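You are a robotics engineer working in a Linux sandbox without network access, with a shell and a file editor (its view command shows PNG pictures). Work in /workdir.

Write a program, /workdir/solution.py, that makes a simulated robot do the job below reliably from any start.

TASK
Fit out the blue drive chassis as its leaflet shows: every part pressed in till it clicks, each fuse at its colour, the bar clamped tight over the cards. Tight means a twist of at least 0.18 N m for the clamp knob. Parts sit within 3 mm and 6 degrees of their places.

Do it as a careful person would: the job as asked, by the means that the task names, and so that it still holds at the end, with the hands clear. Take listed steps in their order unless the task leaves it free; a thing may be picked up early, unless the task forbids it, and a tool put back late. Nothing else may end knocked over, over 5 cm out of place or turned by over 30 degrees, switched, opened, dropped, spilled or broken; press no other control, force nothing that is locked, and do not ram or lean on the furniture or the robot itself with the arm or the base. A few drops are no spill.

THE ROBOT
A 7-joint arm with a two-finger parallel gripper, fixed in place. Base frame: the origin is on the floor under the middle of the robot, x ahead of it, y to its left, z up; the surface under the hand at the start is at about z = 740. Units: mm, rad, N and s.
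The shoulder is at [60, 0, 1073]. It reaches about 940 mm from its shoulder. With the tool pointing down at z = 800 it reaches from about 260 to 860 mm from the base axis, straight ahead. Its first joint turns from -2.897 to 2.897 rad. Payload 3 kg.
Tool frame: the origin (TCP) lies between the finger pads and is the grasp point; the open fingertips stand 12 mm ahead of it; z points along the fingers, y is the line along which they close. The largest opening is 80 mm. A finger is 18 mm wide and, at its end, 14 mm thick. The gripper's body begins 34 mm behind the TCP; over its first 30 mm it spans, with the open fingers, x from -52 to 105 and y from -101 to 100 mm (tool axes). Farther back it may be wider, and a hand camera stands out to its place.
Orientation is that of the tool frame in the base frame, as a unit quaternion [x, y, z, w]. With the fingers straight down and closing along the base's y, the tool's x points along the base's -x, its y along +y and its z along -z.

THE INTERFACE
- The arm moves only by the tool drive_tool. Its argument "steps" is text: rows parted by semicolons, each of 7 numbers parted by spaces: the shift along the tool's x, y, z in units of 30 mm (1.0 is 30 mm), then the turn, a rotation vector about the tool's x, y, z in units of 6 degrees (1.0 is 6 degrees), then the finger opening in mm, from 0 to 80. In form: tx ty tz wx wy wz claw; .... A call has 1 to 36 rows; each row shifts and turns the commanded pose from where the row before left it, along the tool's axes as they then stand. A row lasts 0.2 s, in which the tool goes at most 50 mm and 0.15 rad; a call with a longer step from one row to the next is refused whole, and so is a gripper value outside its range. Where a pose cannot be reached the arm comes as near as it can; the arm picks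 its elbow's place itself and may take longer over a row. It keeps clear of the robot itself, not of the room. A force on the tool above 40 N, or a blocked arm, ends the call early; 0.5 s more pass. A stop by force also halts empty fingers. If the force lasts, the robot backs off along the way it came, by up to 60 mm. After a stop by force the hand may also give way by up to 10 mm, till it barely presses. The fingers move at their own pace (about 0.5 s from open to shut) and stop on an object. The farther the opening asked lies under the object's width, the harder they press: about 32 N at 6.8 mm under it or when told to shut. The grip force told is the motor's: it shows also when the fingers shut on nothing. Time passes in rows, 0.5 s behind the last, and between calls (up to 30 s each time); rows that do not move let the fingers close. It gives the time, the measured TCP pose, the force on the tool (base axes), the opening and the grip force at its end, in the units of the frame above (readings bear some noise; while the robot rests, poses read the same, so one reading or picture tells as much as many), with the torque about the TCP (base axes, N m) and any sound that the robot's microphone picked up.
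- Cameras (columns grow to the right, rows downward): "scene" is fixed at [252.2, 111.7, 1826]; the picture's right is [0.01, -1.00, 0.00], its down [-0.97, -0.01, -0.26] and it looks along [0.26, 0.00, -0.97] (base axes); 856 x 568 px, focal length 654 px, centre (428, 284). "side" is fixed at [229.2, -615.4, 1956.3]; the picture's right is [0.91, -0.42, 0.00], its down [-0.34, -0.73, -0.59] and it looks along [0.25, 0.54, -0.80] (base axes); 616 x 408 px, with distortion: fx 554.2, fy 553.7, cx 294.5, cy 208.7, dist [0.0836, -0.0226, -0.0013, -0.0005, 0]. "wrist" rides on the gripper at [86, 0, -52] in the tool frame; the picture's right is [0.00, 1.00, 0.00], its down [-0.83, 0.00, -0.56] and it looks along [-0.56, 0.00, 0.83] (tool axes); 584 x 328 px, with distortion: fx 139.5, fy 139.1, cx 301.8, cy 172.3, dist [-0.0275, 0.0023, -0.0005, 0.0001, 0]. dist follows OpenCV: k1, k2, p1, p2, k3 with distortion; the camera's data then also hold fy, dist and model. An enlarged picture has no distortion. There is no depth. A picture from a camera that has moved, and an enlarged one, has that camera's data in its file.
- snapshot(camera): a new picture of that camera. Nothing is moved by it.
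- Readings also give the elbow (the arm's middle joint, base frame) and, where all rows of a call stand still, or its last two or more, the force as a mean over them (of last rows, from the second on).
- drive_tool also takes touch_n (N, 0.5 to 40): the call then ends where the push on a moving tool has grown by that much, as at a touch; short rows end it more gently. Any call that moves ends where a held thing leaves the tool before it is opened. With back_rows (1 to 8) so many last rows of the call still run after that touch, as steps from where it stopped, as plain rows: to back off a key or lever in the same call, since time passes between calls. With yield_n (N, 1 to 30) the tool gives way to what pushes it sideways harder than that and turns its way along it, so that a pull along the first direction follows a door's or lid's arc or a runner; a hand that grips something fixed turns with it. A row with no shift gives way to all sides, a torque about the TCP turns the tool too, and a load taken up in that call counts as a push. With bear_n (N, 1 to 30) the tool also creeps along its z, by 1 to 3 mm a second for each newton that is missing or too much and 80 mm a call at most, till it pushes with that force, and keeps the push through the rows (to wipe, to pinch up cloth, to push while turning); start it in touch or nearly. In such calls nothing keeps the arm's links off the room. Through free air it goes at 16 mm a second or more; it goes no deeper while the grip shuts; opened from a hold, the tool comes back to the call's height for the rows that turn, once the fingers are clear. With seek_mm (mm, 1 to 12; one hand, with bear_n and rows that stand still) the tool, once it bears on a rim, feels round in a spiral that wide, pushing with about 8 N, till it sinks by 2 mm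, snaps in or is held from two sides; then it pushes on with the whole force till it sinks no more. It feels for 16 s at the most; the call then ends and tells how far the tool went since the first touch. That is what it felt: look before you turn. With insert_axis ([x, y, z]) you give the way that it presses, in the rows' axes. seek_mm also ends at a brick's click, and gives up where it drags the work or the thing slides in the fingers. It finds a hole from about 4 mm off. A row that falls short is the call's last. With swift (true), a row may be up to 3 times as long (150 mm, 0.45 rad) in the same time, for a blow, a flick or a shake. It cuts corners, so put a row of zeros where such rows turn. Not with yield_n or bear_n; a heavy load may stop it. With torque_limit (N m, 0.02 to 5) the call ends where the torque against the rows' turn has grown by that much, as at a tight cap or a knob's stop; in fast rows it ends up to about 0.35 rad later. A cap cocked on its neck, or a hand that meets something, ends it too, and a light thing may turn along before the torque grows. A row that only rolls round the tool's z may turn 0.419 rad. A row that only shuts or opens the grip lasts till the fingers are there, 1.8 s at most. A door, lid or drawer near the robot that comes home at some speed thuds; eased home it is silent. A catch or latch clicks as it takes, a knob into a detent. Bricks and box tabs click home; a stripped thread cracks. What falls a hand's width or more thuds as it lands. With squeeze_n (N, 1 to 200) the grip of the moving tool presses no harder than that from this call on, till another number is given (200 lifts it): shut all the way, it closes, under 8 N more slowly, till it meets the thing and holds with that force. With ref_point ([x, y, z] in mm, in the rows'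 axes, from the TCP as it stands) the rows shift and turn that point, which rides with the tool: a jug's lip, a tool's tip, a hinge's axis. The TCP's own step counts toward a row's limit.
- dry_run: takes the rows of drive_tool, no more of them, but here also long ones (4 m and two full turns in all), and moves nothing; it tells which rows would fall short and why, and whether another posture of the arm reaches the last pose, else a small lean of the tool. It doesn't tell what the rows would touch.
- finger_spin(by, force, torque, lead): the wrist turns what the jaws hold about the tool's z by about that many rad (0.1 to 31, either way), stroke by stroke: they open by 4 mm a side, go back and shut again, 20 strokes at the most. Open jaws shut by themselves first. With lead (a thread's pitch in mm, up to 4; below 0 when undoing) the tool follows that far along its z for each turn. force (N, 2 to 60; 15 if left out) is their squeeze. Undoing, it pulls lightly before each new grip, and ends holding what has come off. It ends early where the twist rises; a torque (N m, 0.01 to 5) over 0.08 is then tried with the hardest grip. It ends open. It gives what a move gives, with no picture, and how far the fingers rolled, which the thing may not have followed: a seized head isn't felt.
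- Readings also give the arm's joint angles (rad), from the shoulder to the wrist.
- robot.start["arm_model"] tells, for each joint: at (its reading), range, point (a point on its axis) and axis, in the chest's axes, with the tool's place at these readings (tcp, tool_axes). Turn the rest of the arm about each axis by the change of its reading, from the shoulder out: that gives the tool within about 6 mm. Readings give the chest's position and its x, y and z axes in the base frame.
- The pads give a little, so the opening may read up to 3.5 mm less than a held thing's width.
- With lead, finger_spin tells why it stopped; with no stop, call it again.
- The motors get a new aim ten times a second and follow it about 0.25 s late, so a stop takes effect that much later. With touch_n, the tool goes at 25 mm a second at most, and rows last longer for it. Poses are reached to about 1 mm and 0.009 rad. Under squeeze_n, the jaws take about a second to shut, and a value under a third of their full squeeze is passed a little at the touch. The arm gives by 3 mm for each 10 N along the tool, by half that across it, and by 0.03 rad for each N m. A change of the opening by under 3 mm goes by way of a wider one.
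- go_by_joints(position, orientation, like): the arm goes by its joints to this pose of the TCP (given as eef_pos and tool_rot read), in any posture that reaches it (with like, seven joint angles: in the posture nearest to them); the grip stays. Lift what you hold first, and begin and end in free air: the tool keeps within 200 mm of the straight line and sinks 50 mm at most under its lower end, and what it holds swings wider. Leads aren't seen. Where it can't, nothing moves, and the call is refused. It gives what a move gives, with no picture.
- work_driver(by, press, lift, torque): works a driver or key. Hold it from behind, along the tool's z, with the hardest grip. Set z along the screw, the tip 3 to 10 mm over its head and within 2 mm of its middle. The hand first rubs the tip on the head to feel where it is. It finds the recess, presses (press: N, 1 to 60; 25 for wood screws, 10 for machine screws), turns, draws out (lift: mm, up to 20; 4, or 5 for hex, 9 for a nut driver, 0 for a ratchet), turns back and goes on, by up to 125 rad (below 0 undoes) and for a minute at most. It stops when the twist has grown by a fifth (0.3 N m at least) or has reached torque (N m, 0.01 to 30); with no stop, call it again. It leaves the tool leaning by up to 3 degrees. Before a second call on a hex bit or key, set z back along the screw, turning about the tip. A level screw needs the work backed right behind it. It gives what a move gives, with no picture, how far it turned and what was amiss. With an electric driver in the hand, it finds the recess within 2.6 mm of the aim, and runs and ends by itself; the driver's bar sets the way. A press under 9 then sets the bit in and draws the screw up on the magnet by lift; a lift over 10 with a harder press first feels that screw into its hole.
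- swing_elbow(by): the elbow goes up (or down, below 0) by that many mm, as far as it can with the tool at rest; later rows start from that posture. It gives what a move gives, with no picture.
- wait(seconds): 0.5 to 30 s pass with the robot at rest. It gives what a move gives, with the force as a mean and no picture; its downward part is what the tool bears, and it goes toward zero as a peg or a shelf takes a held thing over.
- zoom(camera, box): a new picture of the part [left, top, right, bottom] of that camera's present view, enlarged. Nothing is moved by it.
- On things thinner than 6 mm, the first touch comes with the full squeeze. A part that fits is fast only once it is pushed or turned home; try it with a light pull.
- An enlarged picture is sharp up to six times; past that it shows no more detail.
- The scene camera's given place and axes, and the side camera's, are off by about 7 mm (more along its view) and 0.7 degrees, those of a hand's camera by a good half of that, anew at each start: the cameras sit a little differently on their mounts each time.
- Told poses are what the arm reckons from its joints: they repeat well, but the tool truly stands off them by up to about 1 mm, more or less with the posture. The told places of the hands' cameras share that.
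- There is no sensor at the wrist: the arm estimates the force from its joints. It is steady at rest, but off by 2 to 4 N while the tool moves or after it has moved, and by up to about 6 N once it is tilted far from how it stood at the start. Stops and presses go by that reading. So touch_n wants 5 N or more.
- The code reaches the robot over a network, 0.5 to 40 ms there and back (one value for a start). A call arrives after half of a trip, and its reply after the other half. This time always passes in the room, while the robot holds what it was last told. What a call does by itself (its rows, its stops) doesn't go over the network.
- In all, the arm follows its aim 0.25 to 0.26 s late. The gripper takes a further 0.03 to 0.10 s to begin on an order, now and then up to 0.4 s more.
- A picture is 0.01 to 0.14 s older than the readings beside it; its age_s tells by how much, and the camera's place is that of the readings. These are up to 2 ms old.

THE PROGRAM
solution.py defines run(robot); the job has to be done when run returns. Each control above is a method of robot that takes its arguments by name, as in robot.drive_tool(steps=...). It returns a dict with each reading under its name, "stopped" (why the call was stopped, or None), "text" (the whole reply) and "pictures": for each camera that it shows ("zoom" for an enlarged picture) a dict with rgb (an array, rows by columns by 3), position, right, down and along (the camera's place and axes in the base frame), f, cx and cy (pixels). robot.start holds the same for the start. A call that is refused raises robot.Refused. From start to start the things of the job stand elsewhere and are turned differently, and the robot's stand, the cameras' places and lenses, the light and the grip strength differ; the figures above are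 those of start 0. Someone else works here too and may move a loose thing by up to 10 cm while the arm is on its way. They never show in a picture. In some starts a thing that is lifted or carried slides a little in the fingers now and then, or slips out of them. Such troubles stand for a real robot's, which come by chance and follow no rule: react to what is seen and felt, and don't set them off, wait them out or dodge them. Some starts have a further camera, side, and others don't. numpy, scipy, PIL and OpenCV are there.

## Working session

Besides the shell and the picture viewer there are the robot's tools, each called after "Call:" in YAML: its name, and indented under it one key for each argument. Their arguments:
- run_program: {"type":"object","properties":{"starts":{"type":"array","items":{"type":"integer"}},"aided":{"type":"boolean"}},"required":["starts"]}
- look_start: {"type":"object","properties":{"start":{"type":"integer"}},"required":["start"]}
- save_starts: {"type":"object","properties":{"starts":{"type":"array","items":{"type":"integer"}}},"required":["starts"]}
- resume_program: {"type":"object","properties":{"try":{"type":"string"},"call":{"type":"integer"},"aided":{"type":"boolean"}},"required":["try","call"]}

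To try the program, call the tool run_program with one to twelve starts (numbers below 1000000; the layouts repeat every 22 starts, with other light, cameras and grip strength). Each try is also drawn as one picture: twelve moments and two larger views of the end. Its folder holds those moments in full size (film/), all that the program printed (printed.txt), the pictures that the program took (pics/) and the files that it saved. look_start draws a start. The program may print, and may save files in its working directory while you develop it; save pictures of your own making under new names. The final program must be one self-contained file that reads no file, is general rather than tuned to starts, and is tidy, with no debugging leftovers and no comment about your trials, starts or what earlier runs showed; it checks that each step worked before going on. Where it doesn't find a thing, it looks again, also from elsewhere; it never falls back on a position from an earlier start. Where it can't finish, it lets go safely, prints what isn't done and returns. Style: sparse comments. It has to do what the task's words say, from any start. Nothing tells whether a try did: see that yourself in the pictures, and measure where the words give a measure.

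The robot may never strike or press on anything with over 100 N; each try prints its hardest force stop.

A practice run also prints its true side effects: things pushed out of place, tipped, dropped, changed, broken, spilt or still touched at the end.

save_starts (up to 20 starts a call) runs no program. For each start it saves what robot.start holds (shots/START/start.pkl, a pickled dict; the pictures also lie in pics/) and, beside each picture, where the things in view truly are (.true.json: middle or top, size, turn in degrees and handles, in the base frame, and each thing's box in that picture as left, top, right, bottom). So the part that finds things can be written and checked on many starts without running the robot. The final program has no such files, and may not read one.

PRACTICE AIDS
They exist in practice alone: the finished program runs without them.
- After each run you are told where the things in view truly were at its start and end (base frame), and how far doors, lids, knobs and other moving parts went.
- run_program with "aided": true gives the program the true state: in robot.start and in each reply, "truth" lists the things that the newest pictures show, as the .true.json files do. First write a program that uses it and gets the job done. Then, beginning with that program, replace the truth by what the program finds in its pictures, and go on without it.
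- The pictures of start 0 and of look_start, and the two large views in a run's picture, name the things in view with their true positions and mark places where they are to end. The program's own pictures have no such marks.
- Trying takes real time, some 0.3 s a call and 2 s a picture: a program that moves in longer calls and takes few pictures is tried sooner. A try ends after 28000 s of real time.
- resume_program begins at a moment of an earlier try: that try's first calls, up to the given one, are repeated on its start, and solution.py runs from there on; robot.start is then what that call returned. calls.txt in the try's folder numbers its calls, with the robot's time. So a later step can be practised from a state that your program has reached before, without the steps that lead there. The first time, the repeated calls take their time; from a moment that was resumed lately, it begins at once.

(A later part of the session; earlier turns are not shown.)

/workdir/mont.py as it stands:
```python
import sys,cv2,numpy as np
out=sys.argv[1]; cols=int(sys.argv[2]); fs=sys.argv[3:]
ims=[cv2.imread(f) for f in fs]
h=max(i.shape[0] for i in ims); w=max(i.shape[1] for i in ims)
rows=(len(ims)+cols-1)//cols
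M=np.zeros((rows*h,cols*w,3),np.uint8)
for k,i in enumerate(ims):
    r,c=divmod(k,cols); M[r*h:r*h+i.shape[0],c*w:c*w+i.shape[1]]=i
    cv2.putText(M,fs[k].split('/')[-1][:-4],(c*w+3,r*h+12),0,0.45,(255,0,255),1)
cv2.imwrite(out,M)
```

```bash
cd /workdir && cat src/20_models.py; python3 dev/lg.py 037_start73 470 740 a | cut -c1-220 | head -200
```

```text
# ---------------------------------------------------------------- the kit and the hand

ROW_X, CAGE_X, SOCKET_TOP, BOARD_TOP, GUIDE_TOP = -56.5, 41.5, 23., 12.4, 57.3
CARD_YS, FUSE_YS, RELAY_YS = (64, 32, 0, -32, -64), (125, 98, 71), (33, -12)
BLOCK_YS, POST_YS, POST_TOP, STUD_TOP = (-48, -102, -75, -129), (112.2, -112.2), 100.5, 121.4
TRAY_TOP, RACK_TOP, RACK_PITCH, RACK_CARD_TOP = 17.5, 26., 30., 90.
TRAY_POCKETS = [(3, y) for y in (-57, -19, 19, 57)]


def chassis_shape():
    s = Shape(3.)
    s.box(-96.9, 0, 2.75, 299.1, 0, 22, edges="top side")
    s.box(96.9, 0, 2.75, 299.1, 0, 50, edges="top side")
    s.box(0, 0, 196.6, 299.1, 0, BOARD_TOP, edges="")
    s.print_on_top(oblong(0, 0, 191.1, 293.6), BOARD_TOP)
    for side in (-1, 1):
        low, high = sorted((side * 149.55, side * 146.8))
        s.prism([(0, -98.3), (0, 98.3), (50, 98.3), (22, -98.3)], low, high, axis=1, edges="")
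        for y in (low, high):
            s.mark([(-98.3, y, 22), (98.3, y, 50)], Z, False)
        s.box(71.3, side * 157.8, 30, 16.4, 0, 3, edges="")
        s.prism(ring(71.3, side * 158.5, 6, 8), 3, 9, edges="")
        s.box(CAGE_X + side * 42.2, 0, 2.8, 149.2, BOARD_TOP, GUIDE_TOP, edges="top side foot")
        s.box(CAGE_X + side * 37, 0, 7.4, 149.2, BOARD_TOP, GUIDE_TOP - .5, edges="")
        for y in (-48, -16, 16, 48):
            s.print_on_top(oblong(CAGE_X + side * 35.9, y, 5.4, 23.1), GUIDE_TOP)
    for y in POST_YS:
        s.prism(ring(CAGE_X, y, 6.3, 6), BOARD_TOP, POST_TOP, edges="top")
        s.prism(ring(CAGE_X, y, 3, 8), POST_TOP, STUD_TOP, edges="")
    for y in CARD_YS:
        s.box(CAGE_X, y, 66, 9.9, BOARD_TOP, SOCKET_TOP, edges="top")
        s.mark([(-2.1, y + dy, z) for dy, z in oblong(0, 44.5, 19.8, 8.4)], -X)
    for y in FUSE_YS:
        s.box(ROW_X, y, 34.8, 15, BOARD_TOP, SOCKET_TOP, edges="top side foot", bevel=.5)
        s.mark([(x, y + dy, BOARD_TOP) for x, dy in oblong(-17.3, 0, 10, 24.3)], Z, False)
        for dx in (-8, 8):
            s.print_on_top(oblong(ROW_X + dx, y, 10.2, 3.8), SOCKET_TOP - .3)
    for y in RELAY_YS:
        s.box(ROW_X, y, 31.8, 31.8, BOARD_TOP, SOCKET_TOP, edges="top foot", bevel=.5)
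        for dy in (-8, 8):
            s.print_on_top(oblong(ROW_X, y + dy, 26.1, 3.8), SOCKET_TOP - .3)
    for y in BLOCK_YS:
        s.box(ROW_X, y, 35.1, 15.1, BOARD_TOP, SOCKET_TOP + .2, edges="top", bevel=.3)
        s.print_on_top(oblong(ROW_X, y, 29.4, 9.5), SOCKET_TOP)
    return s


def tray_shape():
    s = Shape(3.)
    s.box(0, 0, 198, 150, 0, TRAY_TOP, edges="top", bevel=.5)
    holes = [oblong(-71.3, y, 26.4, 3.15) for y in (-46, 0, 46)]
    holes += [oblong(x, y, 28.4, 8.25) for x, y in TRAY_POCKETS]
    holes += [oblong(78, y, 22.3, 19) for y in (-35, 35)]
    for hole in holes:
        s.print_on_top(hole, TRAY_TOP)
    return s


def rack_shape():
    s = Shape(3.)
    s.box(0, 0, 92, 156, 0, RACK_TOP, edges="top", bevel=.5)
    for k in range(-2, 3):
        s.print_on_top(oblong(0, k * RACK_PITCH, 78, 3), RACK_TOP)
    return s


def leaflet_shape():
    s = Shape(3.)
    s.prism([(0, 0), (0, 250), (420, 250), (420, 242)], -210.5, 210.5, axis=1, edges="")
    s.mark([(115, -210.5, 200), (0, -210.5, 0), (0, 210.5, 0), (115, 210.5, 200)], unit(np.array([-1, 0, .58])), False)
    return s


def rests_shape():
    s = Shape()
    for x in (-80, 80):
        s.box(x, 0, 11, 37, -20, -8)
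    return s


def plates_shape():
    """The two plates of the neighbouring kit, on their frame."""
    s = Shape(3.)
    for x, top in ((53, 17), (-40, 28)):
        s.box(x, 0, 60, 160, 0, top, edges="top")
    for y in (-52, 52):
        s.box(4, y, 172, 11, 0, 10, edges="")
    return s


def wall_shape():
    s = Shape()
    s.box(400, 0, 180, 1500, 0, 900)
    return s


def add_blade(shape, x, y, width, top, tip):
    a, b = x - width / 2, x + width / 2
    outline = [(top, a), (top, b), (tip + 2.2, b), (tip, b - 1.5), (tip, a + 1.5), (tip + 2.2, a)]
    shape.prism(outline, y - .75, y + .75, axis=1, edges="top bottom")


def fuse_shape():
    s = Shape()
    s.box(0, 0, 28.8, 8.9, -21.5, 0, bevel=.7)
    for x in (-8, 8):
        add_blade(s, x, 0, 8.3, -21.5, -31.5)
    return s


def relay_shape():
    s = Shape()
    s.box(0, 0, 27.8, 27.8, -26, 0, bevel=1.2)
    for x, y in product((-7.2, 7.2), (-8, 8)):
        add_blade(s, x, y, 6.7, -26, -35.5)
    return s


def block_shape():
    s = Shape()
    s.box(0, 0, 30.9, 13, -18.8, 0, bevel=.8)
    s.box(0, 0, 27, 7.1, -28, -18.8, edges="side bottom")
    for x in (-11.4, -3.8, 3.8, 11.4):
        s.print_on_top(ring(x, 0, 2.7, 8), .2)
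        for side in (-1, 1):
            s.mark([(u, side * 6.5, z) for u, z in oblong(x, -8.9, 4.5, 6.2)], side * Y)
    return s


def knob_shape():
    s = Shape()
    s.prism(ring(0, 0, 14.5, 10), -12, 0, edges="top bottom")
    s.prism(ring(0, 0, 8, 10), -17, -12, edges="bottom")
    s.print_on_top(ring(0, 0, 3, 12), 0)
    s.mark([(x, y, -17) for x, y in ring(0, 0, 3, 12)], -Z)
    return s


def bar_shape():
    s = Shape(3.)
    s.box(0, 0, 248, 20, -8, 0, edges="top bottom")
    for x in POST_YS:
        s.print_on_top(ring(x, 0, 3.8, 16), 0)
    return s


def card_shape(heat_sink):
    s = Shape()
    s.box(0, 0, 40, 11.8, -18.3, 0, bevel=1.2)
    s.box(0, 0, 76, 2.1, -76, -16)
    s.box(-11.3, 0, 36.5, 2.1, -84, -76, edges="bottom")
    if heat_sink:
        s.box(0, -6, 28, 10, -50, -24, edges="top")
    return s


@lru_cache(None)
def finger_shape(opening):
    s = Shape()
    for side in (-1, 1):
        profile = [(0, 12), (14, 12), (14, -4), (26, -24), (26, -34), (0, -34)]
        for part in (profile[:3] + [(0, -4)], [(0, -4)] + profile[2:]):
            s.prism([(side * (opening / 2 + y), z) for y, z in part], -9, 9, axis=0, edges="")
    return s


def palm_shape():
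    s = Shape()
    s.prism([(-34, -20), (-34, 20), (-60, 30), (-100, 30), (-100, -30), (-60, -30)], -101, 101, axis=1)
    s.box(-42, 0, 24, 60, -100, -45)
    s.prism([(-45, 97), (-66, 111), (-82, 90), (-60, 74)], -24, 24, axis=1)
    s.box(58, 0, 60, 48, -90, -64)
    s.prism(ring(0, 0, 48, 12), -290, -100)
    return s


CHASSIS, TRAY, RACK, PLATES = chassis_shape(), tray_shape(), rack_shape(), plates_shape()
LEAFLET, RESTS, WALL, PALM = leaflet_shape(), rests_shape(), wall_shape(), palm_shape()


478.4 [-19.0 73.7 53.9] tilt [-3.4 -20.6] yaw 169.0 err [-0.1 0.1 -0.3] F [-0.4, -1.1, 0.8] Tz 0.1 w 48.1 0.0
# sight 83 yellow fuse [-0.24 -0.02 0.04 -0.02 -0.19 -0.02] 29 0.74
479.2 [-18.3 73.1 40.3] tilt [-3.5 -20.7] yaw 169.0 err [0.5 -0.3 0.0] F [0.1, -1.1, 1.4] Tz 0.1 w 48.1 0.1
480.3 [-19.0 73.9 27.8] tilt [-3.4 -20.6] yaw 169.0 err [-0.1 0.2 -0.4] F [-1.5, -1.2, 1.5] Tz 0.2 w 48.1 0.0
481.4 [-19.0 73.9 27.8] tilt [-3.4 -20.6] yaw 169.0 err [-0.1 0.2 -0.4] F [-1.7, -0.8, 1.9] Tz 0.1 w 30.5 38.1
482.8 [-18.6 74.2 50.2] tilt [-3.3 -20.6] yaw 169.1 err [0.2 0.5 -0.0] F [-1.0, -2.1, -0.1] Tz 0.0 w 30.5 38.3
483.8 [-18.5 74.3 50.1] tilt [-3.4 -20.6] yaw 169.0 err [0.3 0.6 -0.1] F [-0.7, -1.4, 0.3] Tz 0.0 w 30.5 37.7
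# in hand 84 yellow fuse [-0.29 -0.04 0.41 -0.04 0.71 0.02] merit -0.03 moved 0.68
# deliver 32.28 False [-230. 149.25 5.93] 90.0 13.95
492.4 [-230.8 164.3 37.8] tilt [-0.0 13.8] yaw 0.3 err [0.3 -0.6 -0.3] F [-1.3, -1.6, 0.2] Tz -0.0 w 30.5 37.7
493.1 [-230.8 164.4 37.9] tilt [0. 13.8] yaw -0.2 err [0.3 -0.5 -0.2] F [-1.7, -0.2, 0.5] Tz 0.0 w 30.5 38.3
# in hand 85 yellow fuse [-0.5 0.38 0.59 -0.14 1.43 0.2] merit 0.82 moved 1.16
493.9 [-230.3 164.3 29.1] tilt [0.1 13.8] yaw -0.2 err [0.7 -0.4 0.3] F [-1.5, 0.3, 1.0] Tz 0.0 w 30.5 37.9
494.6 [-231.8 164.6 28.7] tilt [-0.0 12.5] yaw 0.3 err [-0.3 0. -0.0] F [-0.9, -0.3, 1.4] Tz 0.1 w 30.5 37.8
495.8 [-231.7 164.8 17.3] tilt [-0.0 12.7] yaw 0.3 err [-0.2 0.1 1.3] F [-0.8, -1.7, 4.1] Tz 0.0 w 30.5 37.6
496.7 [-231.5 164.7 16.3] tilt [-0.0 12.7] yaw 0.3 err [-0.0 0.0 0.3] F [0.0, -1.9, 0.5] Tz 0.0 w 42.4 0.1
497.8 [-231.7 164.3 33.5] tilt [-0.0 12.7] yaw 0.3 err [-0.2 -0.2 -0.1] F [-0.7, -1.3, 0.1] Tz -0.2 w 42.4 0.0
499.8 [-137.5 159.7 183.8] tilt [-0.0 0.3] yaw 0.1 err [-0.1 -0.0 0.3] F [-1.0, -1.9, 1.1] Tz 0.0 w 79.9 0.1
501.6 [-252.7 97.9 147.8] tilt [-0.0 -0.1] yaw 0.1 err [-0.6 0.3 0.7] F [0.3, -0.8, 0.6] Tz 0.0 w 79.9 0.0
503.6 [-218.5 224.8 146.9] tilt [-0.2 0.0] yaw -30.1 err [-0.1 0.1 -0.2] F [-0.5, -1.1, -0.6] Tz 0.0 w 79.9 0.0
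# confirm yellow fuse [-230.24 160.2 6.43] 0.82
# found yellow fuse [-231.21 160.97 4.73] up [0.01 1. -0.01] yaw -0.93 merit 0.82
# plan yellow fuse [-231.21 160.97 4.73] cost 21.79 home False tilt 45.6 opening 40.8 [0. 11.31 -7.92]
508.5 [-231.6 157.4 41.3] tilt [45.6 -1.] yaw -90.8 err [-0.2 -0.5 -0.0] F [-1.4, -0.6, -0.4] Tz -0.1 w 41.0 0.1
# sight 89 yellow fuse [-0.55 0.01 0.55 -0.13 -0.15 0.06] 98 0.92
509.3 [-231.8 157.6 27.4] tilt [45.7 -1.0] yaw -90.8 err [0.1 0.1 0.0] F [-0.5, -0.5, 0.6] Tz 0.0 w 41.0 0.1
510.4 [-231.8 157.6 15.6] tilt [45.7 -1.0] yaw -90.8 err [0.0 0.0 -0.3] F [-0.5, -0.2, 1.1] Tz 0.1 w 41.0 0.0
511.6 [-231.9 157.7 15.7] tilt [45.3 -0.9] yaw -90.8 err [-0.0 0.1 -0.2] F [-1.2, -1.2, 0.7] Tz 0.0 w 28.1 37.3
513.0 [-232.1 157.3 37.3] tilt [45.3 -1.1] yaw -90.9 err [-0.2 -0.1 -0.6] F [-2.1, 0.2, -0.6] Tz -0.0 w 28.1 38.0
513.9 [-232.0 157.3 37.2] tilt [45.3 -1.1] yaw -90.9 err [-0.1 -0.1 -0.7] F [-2.1, 0.1, -0.3] Tz -0.1 w 28.1 38.0
# in hand 90 yellow fuse [-0.02 -0.01 0.16 0.02 -6.95 -0.01] merit 0.57 moved 3.26
# deliver 11.19 False [-23.71 -242.16 39.61] 8.9 29.19
521.7 [-23.2 -254.0 55.6] tilt [29.1 -0.1] yaw 89.7 err [0.5 0.3 0.2] F [-0.6, -1.1, 0.7] Tz 0.0 w 27.5 38.7
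# in hand 91 yellow fuse [1.24 0.08 2.96 -0.07 -1.06 0.05] merit 0.73 moved 3.18
# deliver 10.46 False [-23.71 -243.64 39.47] 4.9 32.12
523.9 [-24.1 -255.4 57.8] tilt [32.2 -0.2] yaw 89.8 err [-0.4 0.5 0.2] F [-1.8, -1.7, 1.2] Tz -0.0 w 27.5 37.6
# in hand 92 yellow fuse [0.01 -0.03 0.11 -0.03 -0.33 0.01] merit 0.82 moved 0.21
# tray [0.87 -0.25 0.43 0.01 0.03 -0.07] 0.73
524.9 [-23.7 -255.6 48.2] tilt [32.2 -0.2] yaw 89.8 err [0. 0.2 0.1] F [-0.3, -0.4, 1.0] Tz 0.1 w 27.5 37.7
525.6 [-22.0 -255.6 47.7] tilt [32.2 -0.2] yaw 89.8 err [0.6 -0.2 -0.3] F [-1.2, -0.3, 1.1] Tz 0.0 w 27.5 38.5
526.3 [-22.0 -255.7 47.9] tilt [32.0 -0.2] yaw 89.8 err [1.0 -0.5 -0.3] F [-0.9, -0.1, 1.0] Tz 0.0 w 27.5 37.6
527.0 [-23.4 -254.5 47.9] tilt [32.0 -0.2] yaw 89.8 err [0.2 0.5 -0.3] F [-0.2, -0.3, 1.7] Tz 0.1 w 27.5 38.0
527.8 [-23.3 -255.8 47.8] tilt [32.0 -0.2] yaw 89.8 err [-0.1 -0.2 -0.5] F [-0.3, -1.5, 0.2] Tz 0.1 w 27.5 37.7
528.5 [-22.3 -254.6 47.5] tilt [32.0 -0.2] yaw 89.8 err [0.6 0.6 -0.9] F [-1.1, -0.9, 0.3] Tz 0.0 w 27.5 37.8
529.2 [-22.5 -255.6 48.8] tilt [32.0 -0.2] yaw 89.8 err [0.7 0.0 0.0] F [-1.4, -1.5, -0.6] Tz 0.0 w 27.5 38.2
530.0 [-22.6 -255.5 48.6] tilt [32.2 -0.2] yaw 89.8 err [0.8 -0.0 0.3] F [-0.7, -2.1, -0.4] Tz 0.0 w 27.5 38.2
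531.1 [-22.3 -256.8 37.0] tilt [31.7 -0.2] yaw 89.9 err [1.0 -0.2 1.5] F [-1.2, -0.2, 4.3] Tz 0.0 w 27.5 38.0
532.6 [-22.3 -256.9 37.1] tilt [31.7 -0.0] yaw 89.9 err [1.0 -0.3 1.6] F [-0.3, -0.7, 1.5] Tz 0.0 w 38.6 0.0
534.2 [-22.9 -256.6 62.7] tilt [31.5 -0.2] yaw 89.8 err [0.5 -0.0 0.2] F [-1.5, 0.0, 0.6] Tz -0.2 w 38.6 0.3
536.2 [-15.1 -159.2 207.2] tilt [-0.0 -0.2] yaw 90.1 err [-0.2 0.4 0.0] F [-0.8, -1.4, 0.4] Tz 0.0 w 79.7 0.1
538.0 [-21.6 -283.7 171.0] tilt [-0.0 -0.2] yaw 90.1 err [0.3 0.1 0.2] F [0.1, -2.9, 0.3] Tz 0.0 w 79.7 0.0
540.6 [-72.3 -202.5 170.5] tilt [0.0 -0.2] yaw 30.2 err [-0.1 0.2 -0.3] F [-1.1, -1.2, 0.1] Tz 0.0 w 79.7 0.1
541.4 [-72.2 -202.5 170.5] tilt [0.0 -0.2] yaw 30.2 err [0.0 0.1 -0.2] F [-1.4, -1.2, 0.0] Tz 0.0 w 79.7 0.0 out of reach, approached as far as the arm can: row 1
# confirm yellow fuse [-22.39 -245.33 30.09] 0.04
# examine [-22.39 -245.33 30.09] [('yellow fuse', 0.95, 0.45)] [93, 95, 94]
# found yellow fuse [-22.99 -248.92 28.75] up [0.09 0.32 0.94] yaw -1.1 merit 0.95
# plan yellow fuse [-22.99 -248.92 28.75] cost 4.8 home True tilt 15.14 opening 22.24 [-0. 0. -2.75]
546.7 [-23.4 -257.8 77.2] tilt [14.5 -4.4] yaw -0.2 err [0.1 0.0 0.1] F [-0.8, -1.7, 0.0] Tz 0.0 w 22.4 0.1
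547.8 [-23.3 -258.2 76.9] tilt [14.5 -4.3] yaw -0.2 err [0.1 -0.3 -0.1] F [0.1, -2.4, 0.6] Tz 0.1 w 22.4 0.1 out of reach, approached as far as the arm can: row 1
# sight 96 yellow fuse [0.19 -0.77 0.13 0.08 -0.24 -0.09] 73 0.96
548.6 [-22.9 -258.4 63.3] tilt [14.5 -4.4] yaw -0.2 err [0.4 0.1 0.3] F [-1.6, -0.5, 1.0] Tz 0.0 w 22.4 0.1
550.3 [-23.4 -251.7 35.6] tilt [14.5 -4.3] yaw -0.2 err [-0.1 -0.0 -0.7] F [-0.7, -1.2, 1.2] Tz 0.0 w 22.4 0.1
551.5 [-23.5 -251.8 35.8] tilt [14.5 -4.4] yaw -0.2 err [-0.2 -0.1 -0.5] F [-1.5, -0.4, 1.8] Tz 0.0 w 8.4 37.9
552.9 [-24.3 -251.6 57.8] tilt [14.5 -4.3] yaw -0.2 err [-0.9 0.0 -0.5] F [-0.4, -0.5, 0.0] Tz 0.0 w 8.4 37.8
553.8 [-24.1 -251.7 57.8] tilt [14.5 -4.4] yaw -0.2 err [-0.7 -0.0 -0.5] F [0.0, -0.4, -0.1] Tz 0.1 w 8.4 38.1
# in hand 97 yellow fuse [0. 0.05 -0.02 -0.1 0.37 0.02] merit 0.79 moved 0.23
# tray 0.34 0.83
# deliver 0.0 True [-56.5 125. 45.4] 0.0 0.4
559.0 [-57.6 125.5 64.0] tilt [0.1 -0.6] yaw 0.2 err [-0.8 0.5 -0.0] F [-0.1, -1.2, 0.9] Tz 0.1 w 8.4 38.4
# in hand 98 yellow fuse [0.06 0.05 -0.44 -0.2 1.14 0.02] merit 0.81 moved 0.92
# chassis [0.08 -0.42 -0.29 0.06 0.04 -0.05] 0.77
559.8 [-57.2 124.5 63.9] tilt [0.1 -1.4] yaw 0.2 err [-0.7 0.0 -0.1] F [-0.2, 0.2, -0.1] Tz 0.0 w 8.4 37.5
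560.5 [-56.9 124.6 64.2] tilt [0.1 -1.5] yaw 0.2 err [-0.9 0.2 0.0] F [-0.9, -0.8, 0.1] Tz 0.0 w 8.4 38.4
561.3 [-55.9 124.4 64.3] tilt [0.1 -1.5] yaw 0.2 err [-0.2 0.2 0.1] F [-0.9, -1.3, 0.2] Tz 0.0 w 8.4 38.1
562.0 [-56.0 124.5 64.2] tilt [0.1 -1.5] yaw 0.2 err [0. 0.3 0.2] F [-0.4, -1.2, 0.4] Tz 0.0 w 8.4 37.8
563.1 [-56.4 123.8 53.8] tilt [0.1 -1.5] yaw 0.2 err [-0.3 -0.2 0.2] F [-0.8, 0.0, 1.3] Tz 0.0 w 8.4 37.4
563.9 [-56.4 123.9 53.8] tilt [0.1 -1.5] yaw 0.2 err [-0.3 -0.4 0.3] F [-1.0, -0.5, 0.8] Tz 0.0 w 8.4 38.2
564.6 [-56.4 123.9 53.9] tilt [0.1 -1.5] yaw 0.2 err [-0.3 -0.6 0.5] F [-1.0, -0.5, 0.8] Tz 0.1 w 8.4 38.6
565.4 [-56.3 125.1 53.5] tilt [0.1 -1.5] yaw 0.2 err [-0.1 0.3 0.4] F [-0.6, -0.1, 0.0] Tz 0.0 w 8.4 38.4
566.1 [-56.4 123.9 53.7] tilt [0.1 -1.5] yaw 0.2 err [-0.1 -0.3 0.5] F [-0.8, -1.3, 0.8] Tz 0.0 w 8.4 38.0
566.8 [-56.4 124.1 53.7] tilt [0.1 -1.5] yaw 0.2 err [-0.1 -0.3 0.5] F [0.0, -1.2, 1.0] Tz 0.0 w 8.4 38.1
568.1 [-56.5 123.8 41.8] tilt [-0.0 -1.4] yaw 0.1 err [-0.2 -0.6 4.6] F [-4.1, -2.5, 9.8] Tz 0.0 w 8.4 38.5 heard: snap
# pushed to 0.18 True
569.7 [-56.5 123.7 41.7] tilt [0.1 -1.4] yaw 0.2 err [-0.2 -0.7 4.5] F [-1.4, 1.0, 0.5] Tz 0.0 w 12.4 0.1
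571.2 [-56.3 124.5 60.6] tilt [0.1 -1.4] yaw 0.2 err [-0.0 0.0 -0.4] F [-1.7, -0.6, 1.4] Tz -0.0 w 12.4 0.1
# DONE yellow fuse 105.91
# plan green fuse [-68.25 -311.21 29.83] cost 0.09 home True tilt 4.37 opening 20.9 [-0.61 0. -3.78]
574.3 [-56.6 124.7 121.0] tilt [0.1 -1.4] yaw 0.2 err [-0.4 0.3 -0.0] F [-0.8, -1.5, -0.3] Tz 0.1 w 12.4 0.0
580.6 [-67.0 -310.9 70.1] tilt [0.3 4.2] yaw 172.6 err [0.6 0.2 -0.3] F [-1.2, -1.1, 1.1] Tz 0.1 w 21.3 0.1
# sight 99 green fuse [0.72 -0.02 0.03 0.14 0.04 -0.51] 77 0.95
581.4 [-67.5 -311.2 56.7] tilt [0.3 4.1] yaw 172.1 err [0.8 -0.1 0.2] F [-1.3, 0.6, 0.2] Tz 0.1 w 21.3 0.0
582.1 [-68.9 -311.0 56.4] tilt [0.5 4.1] yaw 172.0 err [0.0 -0.1 0.0] F [-0.8, -0.8, -0.1] Tz 0.0 w 21.3 0.1
583.5 [-68.4 -311.0 36.4] tilt [0.3 4.1] yaw 172.1 err [0.5 -0.0 -0.2] F [-0.1, -1.6, 1.9] Tz 0.0 w 21.3 0.0
584.6 [-68.4 -311.0 36.2] tilt [0.4 4.2] yaw 171.9 err [0.5 -0.0 -0.4] F [-1.1, -1.7, 1.5] Tz -0.0 w 8.9 37.5
586.0 [-69.0 -311.8 57.0] tilt [0.0 4.4] yaw 171.9 err [-0.0 -0.8 -1.6] F [1.8, -3.1, -6.7] Tz -0.3 w 8.4 38.5
586.9 [-68.5 -311.0 57.4] tilt [0.0 4.4] yaw 172.1 err [0.4 -0. -1.2] F [0.2, -0.9, -4.4] Tz -0.3 w 8.6 38.0
# in hand 100 green fuse [-0.02 0.31 -0.05 -0.05 -7.47 -0.03] merit 0.52 moved 3.9
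# tray 0.85 0.09
590.4 [-67.7 -311.6 36.5] tilt [0.1 4.3] yaw 172.0 err [0.7 -0.6 0.3] F [-0.4, -2.3, 5.3] Tz 0.1 w 8.4 37.9
591.3 [-68.6 -311.3 36.2] tilt [0.2 4.2] yaw 172.0 err [-0.2 -0.3 0.] F [-1.4, -0.3, 0.5] Tz 0.0 w 12.4 0.0
592.9 [-68.8 -311.8 63.3] tilt [0.2 4.1] yaw 172.0 err [-0.4 -0.8 -0.1] F [-0.3, -0.9, 0.9] Tz 0.0 w 12.4 0.0
594.7 [-136.2 -269.0 207.5] tilt [-0.0 -0.1] yaw 150.4 err [-0.1 -0.4 0.0] F [-0.7, -1.0, 1.3] Tz 0.0 w 79.9 0.1
596.5 [-80.6 -376.4 170.5] tilt [-0.0 -0.0] yaw 150.4 err [0.3 -0.2 -0.5] F [0.1, -1.1, 2.2] Tz -0.0 w 79.9 0.1
598.1 [-18.6 -268.5 171.6] tilt [-0.0 -0.0] yaw 150.4 err [0.2 0.1 0.5] F [-1.9, -0.7, 1.8] Tz -0.0 w 79.9 0.1
# confirm green fuse [-69.13 -311.84 30.33] 0.91
# found green fuse [-67.85 -310.49 29.61] up [0.02 0.01 1.] yaw 172.83 merit 0.91
# tray [-25.7 -264.53 0.33 -0.06 0.02 -0.23] 0.89
604.5 [-58.9 -311.5 61.5] tilt [1.8 11.7] yaw -6.9 err [0.0 0.1 -0.3] F [-1.0, -1.0, 0.4] Tz 0.0 w 14.6 0.0
605.5 [-59.2 -312.8 61.6] tilt [1.7 11.8] yaw -6.9 err [-0.2 -1.1 -0.1] F [-1.1, -1.5, 0.6] Tz -0.0 w 14.6 0.0 out of reach, approached as far as the arm can: row 1
607.5 [-58.9 -311.9 31.5] tilt [1.8 11.7] yaw -6.9 err [0.0 -0.3 -0.2] F [-0.7, -0.2, 0.1] Tz 0.0 w 14.6 0.1
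609.0 [-59.0 -311.8 30.6] tilt [1.3 11.7] yaw -7.0 err [0.0 -0.1 3.7] F [-4.2, 1.3, 8.7] Tz -0.0 w 14.6 0.1
610.1 [-58.4 -312.4 30.6] tilt [1.4 11.7] yaw -7.1 err [0.6 -0.7 3.7] F [-2.9, -0.3, 10.4] Tz -0.1 w 8.4 38.2
611.5 [-56.9 -312.5 31.1] tilt [1.8 15.8] yaw -6.9 err [-5.2 0.0 3.4] F [-2.0, -0.1, 1.6] Tz 0.0 w 8.4 38.2 stops so far: 1, the hardest at 40 N stopped in row 5: the force on the tool passed its limit at 40 N (the readi
612.6 [-56.7 -312.4 31.1] tilt [1.8 15.7] yaw -7.0 err [0.2 0.1 -0.] F [-2.4, -2.1, 1.2] Tz -0.1 w 14.9 0.2 stops so far: 1, the hardest at 40 N
614.4 [-57.2 -312.2 65.7] tilt [1.7 15.7] yaw -6.9 err [-0.3 0.3 -0.4] F [0.5, -0.2, 0.9] Tz -0.0 w 15.1 0.0 stops so far: 1, the hardest at 40 N
616.3 [-59.3 -311.7 61.7] tilt [1.9 11.7] yaw -7.4 err [-0.3 -0.0 -0.1] F [-1.0, -1.3, -0.1] Tz 0.0 w 15.1 0.0 stops so far: 1, the hardest at 40 N
618.3 [-58.2 -311.3 31.7] tilt [1.9 11.7] yaw -7.4 err [0.9 0.3 -0.0] F [-2.3, -0.6, 0.4] Tz 0.0 w 15.1 0.0 stops so far: 1, the hardest at 40 N
619.8 [-58.6 -311.2 30.6] tilt [1.6 11.6] yaw -7.4 err [0.4 0.4 3.7] F [-4.9, 0.3, 9.8] Tz 0.0 w 14.9 0.0 stops so far: 1, the hardest at 40 N
620.9 [-58.2 -312.0 30.6] tilt [1.5 11.5] yaw -7.3 err [0.8 -0.3 3.7] F [-3.5, -1.3, 9.0] Tz 0.1 w 8.4 37.8 stops so far: 1, the hardest at 40 N
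623.9 [-50.0 -312.2 31.8] tilt [5.1 41.2] yaw -7.2 err [1.6 0.3 4.1] F [0.3, -4.8, 3.4] Tz -0.4 w 8.4 40.2 stops so far: 1, the hardest at 40 N
625.0 [-50.5 -310.6 31.8] tilt [4.9 41.3] yaw -7.0 err [1.1 1.9 4.1] F [2.0, 0.9, 8.0] Tz -0.0 w 14.6 0.0 stops so far: 1, the hardest at 40 N
626.7 [-51.6 -312.3 62.6] tilt [5.0 41.4] yaw -7.0 err [0.0 0.3 -0.0] F [-0.7, -0.9, -0.6] Tz -0.1 w 14.9 0.0 stops so far: 1, the hardest at 40 N
629.1 [43.8 -313.7 211.7] tilt [0.2 -0.1] yaw -0.2 err [-0.3 -0.3 -0.0] F [-1.2, -0.7, -0.9] Tz 0.0 w 79.7 0.1 stops so far: 1, the hardest at 40 N
630.9 [-71.1 -374.6 175.2] tilt [0.2 -0.1] yaw -0.2 err [-0.6 0.8 -0.2] F [-0.2, -1.3, 1.7] Tz 0.0 w 79.7 0.1 stops so far: 1, the hardest at 40 N
633.0 [-36.7 -248.1 175.2] tilt [-0.0 -0.0] yaw -30.2 err [0.0 0.4 -0.2] F [-0.8, -1.2, -1.9] Tz -0.0 w 79.7 0.0 stops so far: 1, the hardest at 40 N
633.8 [-36.7 -248.2 175.1] tilt [-0.0 -0.0] yaw -30.2 err [0.0 0.2 -0.2] F [-1.1, -1.1, -1.0] Tz -0.0 w 79.7 0.0 out of reach, approached as far as the arm can: row 1 stops so far: 1, the hardest at 40 N
# examine [-48.61 -313.01 34.71] [('green fuse', 0.91, 0.37)] [106, 107, 108]
# found green fuse [-60.68 -310.81 28.86] up [0. 0.01 1.] yaw 172.81 merit 0.91
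# tray [-19.48 -264.08 0.48 0.05 0.07 0.82] 0.92
637.4 [-51.1 -312.4 61.8] tilt [1.7 11.9] yaw -7.3 err [0.5 -0.3 -0.0] F [-1.5, -1.7, 0.8] Tz -0.0 w 14.9 0.1 stops so far: 1, the hardest at 40 N
639.3 [-51.7 -312.0 31.6] tilt [1.7 11.9] yaw -7.3 err [-0.2 0.0 -0.2] F [-1.2, -1.8, -0.5] Tz -0.0 w 14.9 0.0 stops so far: 1, the hardest at 40 N
640.8 [-51.5 -312.1 30.5] tilt [1.5 11.8] yaw -7.3 err [0.1 -0.1 3.6] F [-4.8, 1.1, 9.5] Tz -0.0 w 14.6 0.1 stops so far: 1, the hardest at 40 N
641.9 [-50.8 -312.2 30.8] tilt [1.5 11.6] yaw -7.3 err [0.8 -0.2 3.9] F [-1.5, 0.2, 9.0] Tz 0.0 w 8.4 38.0 stops so far: 1, the hardest at 40 N
643.4 [-49.5 -312.2 31.6] tilt [2.2 17.3] yaw -7.3 err [-4.4 0.5 3.8] F [-1.9, -1.2, 2.7] Tz 0.0 w 8.4 38.4 stops so far: 2, the hardest at 40 N stopped in row 5: the force on the tool passed its limit at 40 N (the readi
644.5 [-48.6 -311.8 31.2] tilt [2.2 16.9] yaw -7.3 err [0.9 0.4 -0.4] F [-0.8, -1.3, -0.1] Tz -0.1 w 14.3 0.0 stops so far: 2, the hardest at 40 N
646.2 [-49.2 -312.6 65.9] tilt [2.2 16.9] yaw -7.3 err [0.2 -0.4 -0.7] F [-1.7, -2.2, 0.0] Tz -0.0 w 14.6 0.1 stops so far: 2, the hardest at 40 N
648.2 [-51.9 -312. 61.0] tilt [1.3 11.7] yaw -7.3 err [-0.2 0.0 -0.8] F [-1.4, -0.3, 1.3] Tz 0.0 w 14.6 0.1 stops so far: 2, the hardest at 40 N
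650.1 [-51.5 -311.9 31.1] tilt [1.3 11.7] yaw -7.3 err [0.2 0.0 -0.4] F [-1.0, -0.3, 0.5] Tz -0.0 w 14.6 0.0 stops so far: 2, the hardest at 40 N
651.7 [-51.4 -311.9 30.6] tilt [1.2 11.5] yaw -7.2 err [0.2 0.0 3.7] F [-6.7, 1.0, 9.5] Tz 0.0 w 14.6 0.2 stops so far: 2, the hardest at 40 N
652.8 [-50.1 -312.4 30.6] tilt [1.2 11.3] yaw -7.1 err [1.5 -0.4 3.7] F [-1.3, -1.7, 9.2] Tz 0.0 w 8.4 38.4 stops so far: 2, the hardest at 40 N
653.9 [-49.7 -312.0 30.7] tilt [1.5 12.3] yaw -7.2 err [-4.6 0.7 2.9] F [-2.0, -1.1, 3.4] Tz 0.2 w 8.4 38.5 stops so far: 3, the hardest at 40 N stopped in row 3: the force on the tool passed its limit at 40 N (the readi
655.0 [-49.1 -311.8 30.7] tilt [1.7 12.3] yaw -7.3 err [0.6 0.2 0.] F [-1.8, 0.2, 1.5] Tz -0.0 w 14.6 0.1 stops so far: 3, the hardest at 40 N
656.8 [-50.4 -311.8 65.8] tilt [1.7 12.3] yaw -7.3 err [-0.7 0.1 0.1] F [-1.1, -0.7, 1.2] Tz -0.0 w 14.6 0.1 stops so far: 3, the hardest at 40 N
658.8 [51.4 -313.6 211.5] tilt [-0.1 -0.0] yaw -0.2 err [-0.0 0.0 -0.2] F [-0.2, -0.7, 0.8] Tz 0.1 w 79.9 0.1 stops so far: 3, the hardest at 40 N
660.6 [-63.3 -251.8 175.8] tilt [-0.1 -0.0] yaw -0.2 err [-0.1 -0.2 0.3] F [-0.4, -1.1, -0.1] Tz -0.0 w 79.9 0.1 stops so far: 3, the hardest at 40 N
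662.6 [-29.4 -378.6 175.2] tilt [0.1 -0.2] yaw 30.1 err [-0.4 -0.1 -0.2] F [0.4, 0.4, -0.4] Tz 0.0 w 79.9 0.1 stops so far: 3, the hardest at 40 N
# examine [-41.27 -313.32 34.71] [('green fuse', 0.92, 0.4)] [111, 113, 112]
# found green fuse [-57.59 -309.85 29.24] up [-0. -0. 1.] yaw 171.73 merit 0.92
# tray [-16.15 -263.53 0.5 0.13 0.18 0.44] 0.94
666.5 [-48.2 -310.6 62.4] tilt [1.6 11.6] yaw -8.0 err [0.3 0.4 0.5] F [-0.6, -1.4, 1.0] Tz 0.0 w 14.6 0.1 stops so far: 3, the hardest at 40 N
668.4 [-48.1 -310.3 31.8] tilt [1.7 11.6] yaw -8.0 err [0.3 0.6 -0.2] F [-0.7, -1.0, 1.1] Tz 0.1 w 14.6 0.1 stops so far: 3, the hardest at 40 N
670.1 [-47.9 -310.6 30.5] tilt [1.5 11.5] yaw -8.1 err [0.6 0.5 3.6] F [-6.2, 0.7, 8.6] Tz 0.0 w 14.6 0.0 stops so far: 3, the hardest at 40 N
671.3 [-47.8 -311.0 30.9] tilt [1.4 11.4] yaw -8.0 err [0.7 0.1 4.0] F [-5.4, -0.8, 9.5] Tz 0.1 w 8.4 37.3 stops so far: 3, the hardest at 40 N
672.5 [-46.1 -310.8 30.9] tilt [2.1 13.4] yaw -8.5 err [-4.1 1.2 3.1] F [-1.4, 0.1, 1.4] Tz -0.0 w 8.6 37.8 stops so far: 4, the hardest at 40 N stopped in row 4: the force on the tool passed its limit at 40 N (the readi
673.6 [-46.2 -310.8 30.8] tilt [2.1 13.4] yaw -8.6 err [-0.1 -0. -0.1] F [-1.8, -1.1, 0.4] Tz 0.0 w 14.6 0.0 stops so far: 4, the hardest at 40 N
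675.4 [-46.0 -310.8 65.5] tilt [2.1 13.4] yaw -8.5 err [0.0 -0.0 -0.4] F [-0.6, -1.2, 1.0] Tz -0.0 w 14.6 0.1 stops so far: 4, the hardest at 40 N
677.3 [-48.2 -311.5 61.4] tilt [1.9 12.] yaw -8.0 err [0.3 -0.4 -0.4] F [-0.9, -0.4, 0.8] Tz 0.0 w 14.6 0.0 stops so far: 4, the hardest at 40 N
679.3 [-47.7 -311.3 31.6] tilt [1.9 12.] yaw -8.0 err [0.7 -0.0 -0.0] F [-0.5, -0.5, 1.1] Tz 0.0 w 14.6 0.1 stops so far: 4, the hardest at 40 N
680.8 [-47.8 -311.3 30.7] tilt [1.7 11.7] yaw -8.0 err [0.7 -0.2 3.8] F [-0.7, 0.8, 7.6] Tz 0.0 w 14.3 0.0 stops so far: 4, the hardest at 40 N
681.9 [-47.3 -312.3 30.8] tilt [1.7 11.6] yaw -8.0 err [1.2 -1.2 3.9] F [-0.6, -1.5, 8.1] Tz -0.0 w 8.4 38.5 stops so far: 4, the hardest at 40 N
684.6 [-40.2 -312.5 31.9] tilt [5.3 38.3] yaw -7.9 err [1.7 -0.4 4.1] F [0.8, -2.4, 9.3] Tz -0.4 w 8.6 38.5 stops so far: 4, the hardest at 40 N
686.6 [-40.5 -313.0 32.0] tilt [5.7 38.1] yaw -8.1 err [1.4 -0.9 4.2] F [-1.3, -0.2, -0.1] Tz -0.0 w 14.3 0.0 stops so far: 4, the hardest at 40 N
688.4 [-42.1 -312.2 62.5] tilt [5.8 38.6] yaw -8.3 err [-0.1 -0.1 -0.2] F [-1.5, -2.0, -0.9] Tz -0.2 w 14.3 0.0 stops so far: 4, the hardest at 40 N
690.7 [54.4 -313.0 212.0] tilt [0.1 0.1] yaw 0.1 err [-0.1 0.0 0.2] F [-0.5, -1.0, 0.7] Tz -0.0 w 79.7 0.0 stops so far: 4, the hardest at 40 N
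692.6 [-60.7 -251.3 175.3] tilt [-0.0 0.1] yaw 0.1 err [-0.6 -0.4 -0.1] F [-0.9, -1.1, -0.8] Tz 0.0 w 79.7 0.0 stops so far: 4, the hardest at 40 N
694.6 [-25.9 -377.9 175.1] tilt [0.1 -0.1] yaw 30.1 err [-0.0 -0.1 -0.3] F [-1.0, -1.2, 1.4] Tz 0.0 w 79.7 0.1 stops so far: 4, the hardest at 40 N
# examine [-38.17 -312.68 34.71] [('green fuse', 0.91, 0.36)] [116, 118, 117]
# found green fuse [-50.32 -309.41 29.26] up [-0. -0. 1.] yaw 170.66 merit 0.91
# tray [-8.01 -263.89 0.51 0.14 0.22 -0.75] 0.94
698.5 [-41.7 -310.6 61.9] tilt [2.2 12.0] yaw -9.2 err [-0.4 0.1 0.0] F [-0.3, -1.3, -0.4] Tz -0.0 w 14.6 0.1 stops so far: 4, the hardest at 40 N
700.5 [-41.7 -310.5 31.9] tilt [2.2 12.0] yaw -9.2 err [-0.2 0.2 0.0] F [-0.9, -0.5, 0.2] Tz 0.1 w 14.6 0.0 stops so far: 4, the hardest at 40 N
702.2 [-41.4 -310.5 30.4] tilt [1.8 11.8] yaw -9.4 err [-0.1 0.3 3.5] F [-4.6, 1.7, 10.4] Tz 0.0 w 14.6 0.1 stops so far: 4, the hardest at 40 N
703.3 [-41.3 -311.6 30.7] tilt [1.7 11.7] yaw -9.2 err [0. -0.7 3.8] F [-3.4, -1.8, 9.4] Tz 0.0 w 8.4 37.8 stops so far: 4, the hardest at 40 N
705.8 [-34.3 -311.8 32.1] tilt [5.8 35.1] yaw -9.1 err [1.1 -0.0 4.2] F [-1.8, -4.4, 6.1] Tz -0.1 w 8.9 38.3 stops so far: 4, the hardest at 40 N
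707.4 [-34.1 -311.3 32.1] tilt [5.8 35.0] yaw -9.4 err [1.3 0.4 4.2] F [-0.8, 1.0, 0.9] Tz 0.0 w 14.6 0.1 stops so far: 4, the hardest at 40 N
709.1 [-35.3 -311.7 62.7] tilt [5.7 35.5] yaw -9.3 err [0.1 0.0 -0.1] F [-1.0, -0.3, -0.6] Tz -0.0 w 14.6 0.0 stops so far: 4, the hardest at 40 N
711.7 [-41.3 -310.8 61.7] tilt [2.2 11.8] yaw -9.3 err [-0.0 -0.0 -0.1] F [-1.4, -0.8, 1.3] Tz 0.0 w 14.6 0.0 stops so far: 4, the hardest at 40 N
713.6 [-41.5 -311.0 31.4] tilt [2.1 11.8] yaw -9.3 err [-0.1 -0.1 -0.3] F [-2.3, -1.0, 0.8] Tz 0.0 w 14.6 0.1 stops so far: 4, the hardest at 40 N
715.2 [-41.5 -310.8 30.7] tilt [1.9 11.7] yaw -9.4 err [-0.2 0.0 3.8] F [-5.1, -0.7, 9.9] Tz -0.1 w 14.6 0.1 stops so far: 4, the hardest at 40 N
716.3 [-40.7 -311.4 30.7] tilt [1.8 11.5] yaw -9.3 err [0.6 -0.5 3.8] F [-2.8, -0.4, 9.0] Tz 0.0 w 8.4 38.0 stops so far: 4, the hardest at 40 N
719.0 [-33.6 -310.5 32.2] tilt [5.6 35.1] yaw -9.5 err [1.8 1.2 4.3] F [0.3, 0.6, 0.2] Tz -0.0 w 8.4 38.0 stops so far: 5, the hardest at 40 N stopped in row 10: the force on the tool passed its limit at 40 N (the readin
720.2 [-33.4 -311.5 32.5] tilt [5.6 35.1] yaw -9.5 err [0.2 -1. 0.3] F [-1.3, -1.0, -0.8] Tz -0.1 w 14.6 0.0 stops so far: 5, the hardest at 40 N
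721.9 [-33.5 -311.7 66.7] tilt [5.6 35.1] yaw -9.5 err [0.0 -1.2 -0.5] F [-1.8, -2.0, -1.3] Tz -0.1 w 14.6 0.1 stops so far: 5, the hardest at 40 N
724.3 [60.6 -313.9 212.0] tilt [0.2 -0.2] yaw 0.2 err [-1.1 -0.9 0.2] F [-1.0, -0.3, 1.3] Tz -0.1 w 79.9 0.0 stops so far: 5, the hardest at 40 N
726.1 [-52.6 -375.8 174.3] tilt [0.1 -0.2] yaw 0.2 err [0.2 -0.7 -1.1] F [-1.1, -1.4, 0.6] Tz 0.0 w 79.9 0.0 stops so far: 5, the hardest at 40 N
728.1 [-20.0 -248.7 176.0] tilt [0.0 -0.1] yaw -30.1 err [-0.9 -0.5 0.6] F [-1.3, -1.1, 0.1] Tz 0.0 w 79.9 0.0 stops so far: 5, the hardest at 40 N
# examine [-30.95 -312.58 34.71] [('green fuse', 0.93, 0.37)] [121, 122, 123]
# found green fuse [-38.54 -308.91 28.68] up [0. 0.01 1.] yaw 170.65 merit 0.93
# tray [4.23 -264.03 0.5 0.16 0.14 -1.72] 0.93
# TROUBLE the green fuse did not come free
731.8 [-170.7 -0.9 260.4] tilt [0.1 -0.2] yaw 0.2 err [-0.7 -0.9 0.4] F [-0.8, -0.8, 1.3] Tz -0.0 w 79.9 0.0 stops so far: 5, the hardest at 40 N
```

```bash
cd /workdir && cat zm.sh && ./zm.sh a 4 037_start73 99 100 101 104 105 106 109 110 114 115 119 120 && ls runs/037_start73 && cat runs/037_start73/printed.txt | tail -30 | cut -c1-300
```

```text
#!/bin/bash
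# zm.sh out cols run idx... (0-based order of zooms)
out=$1; cols=$2; P=$(ls -d runs/$3*)/pics; shift 3
A=($(ls $P/*zoom.png)); F=""; for i in "$@"; do F="$F ${A[$i]}"; done
rm -f pics/$out.png; python3 mont.py pics/$out.png $cols $F
calls.txt
film
film.png
log.txt
pics
printed.txt
solution.py
state.pkl
At 374 s the yellow fuse slipped out of the fingers.
At 407 s the fingers did not get hold of the yellow fuse.
At 432 s the fingers did not get hold of the yellow fuse.
At 460 s the yellow fuse did not sit in the fingers as expected.
At 728 s the green fuse did not come free.
Stopped: the arm keeps meeting something that it has not seen.
Not fitted: green fuse, orange fuse, relay, relay, terminal block, terminal block, terminal block, terminal block, bar, knob, knob.
cpu 117 MB 907
```

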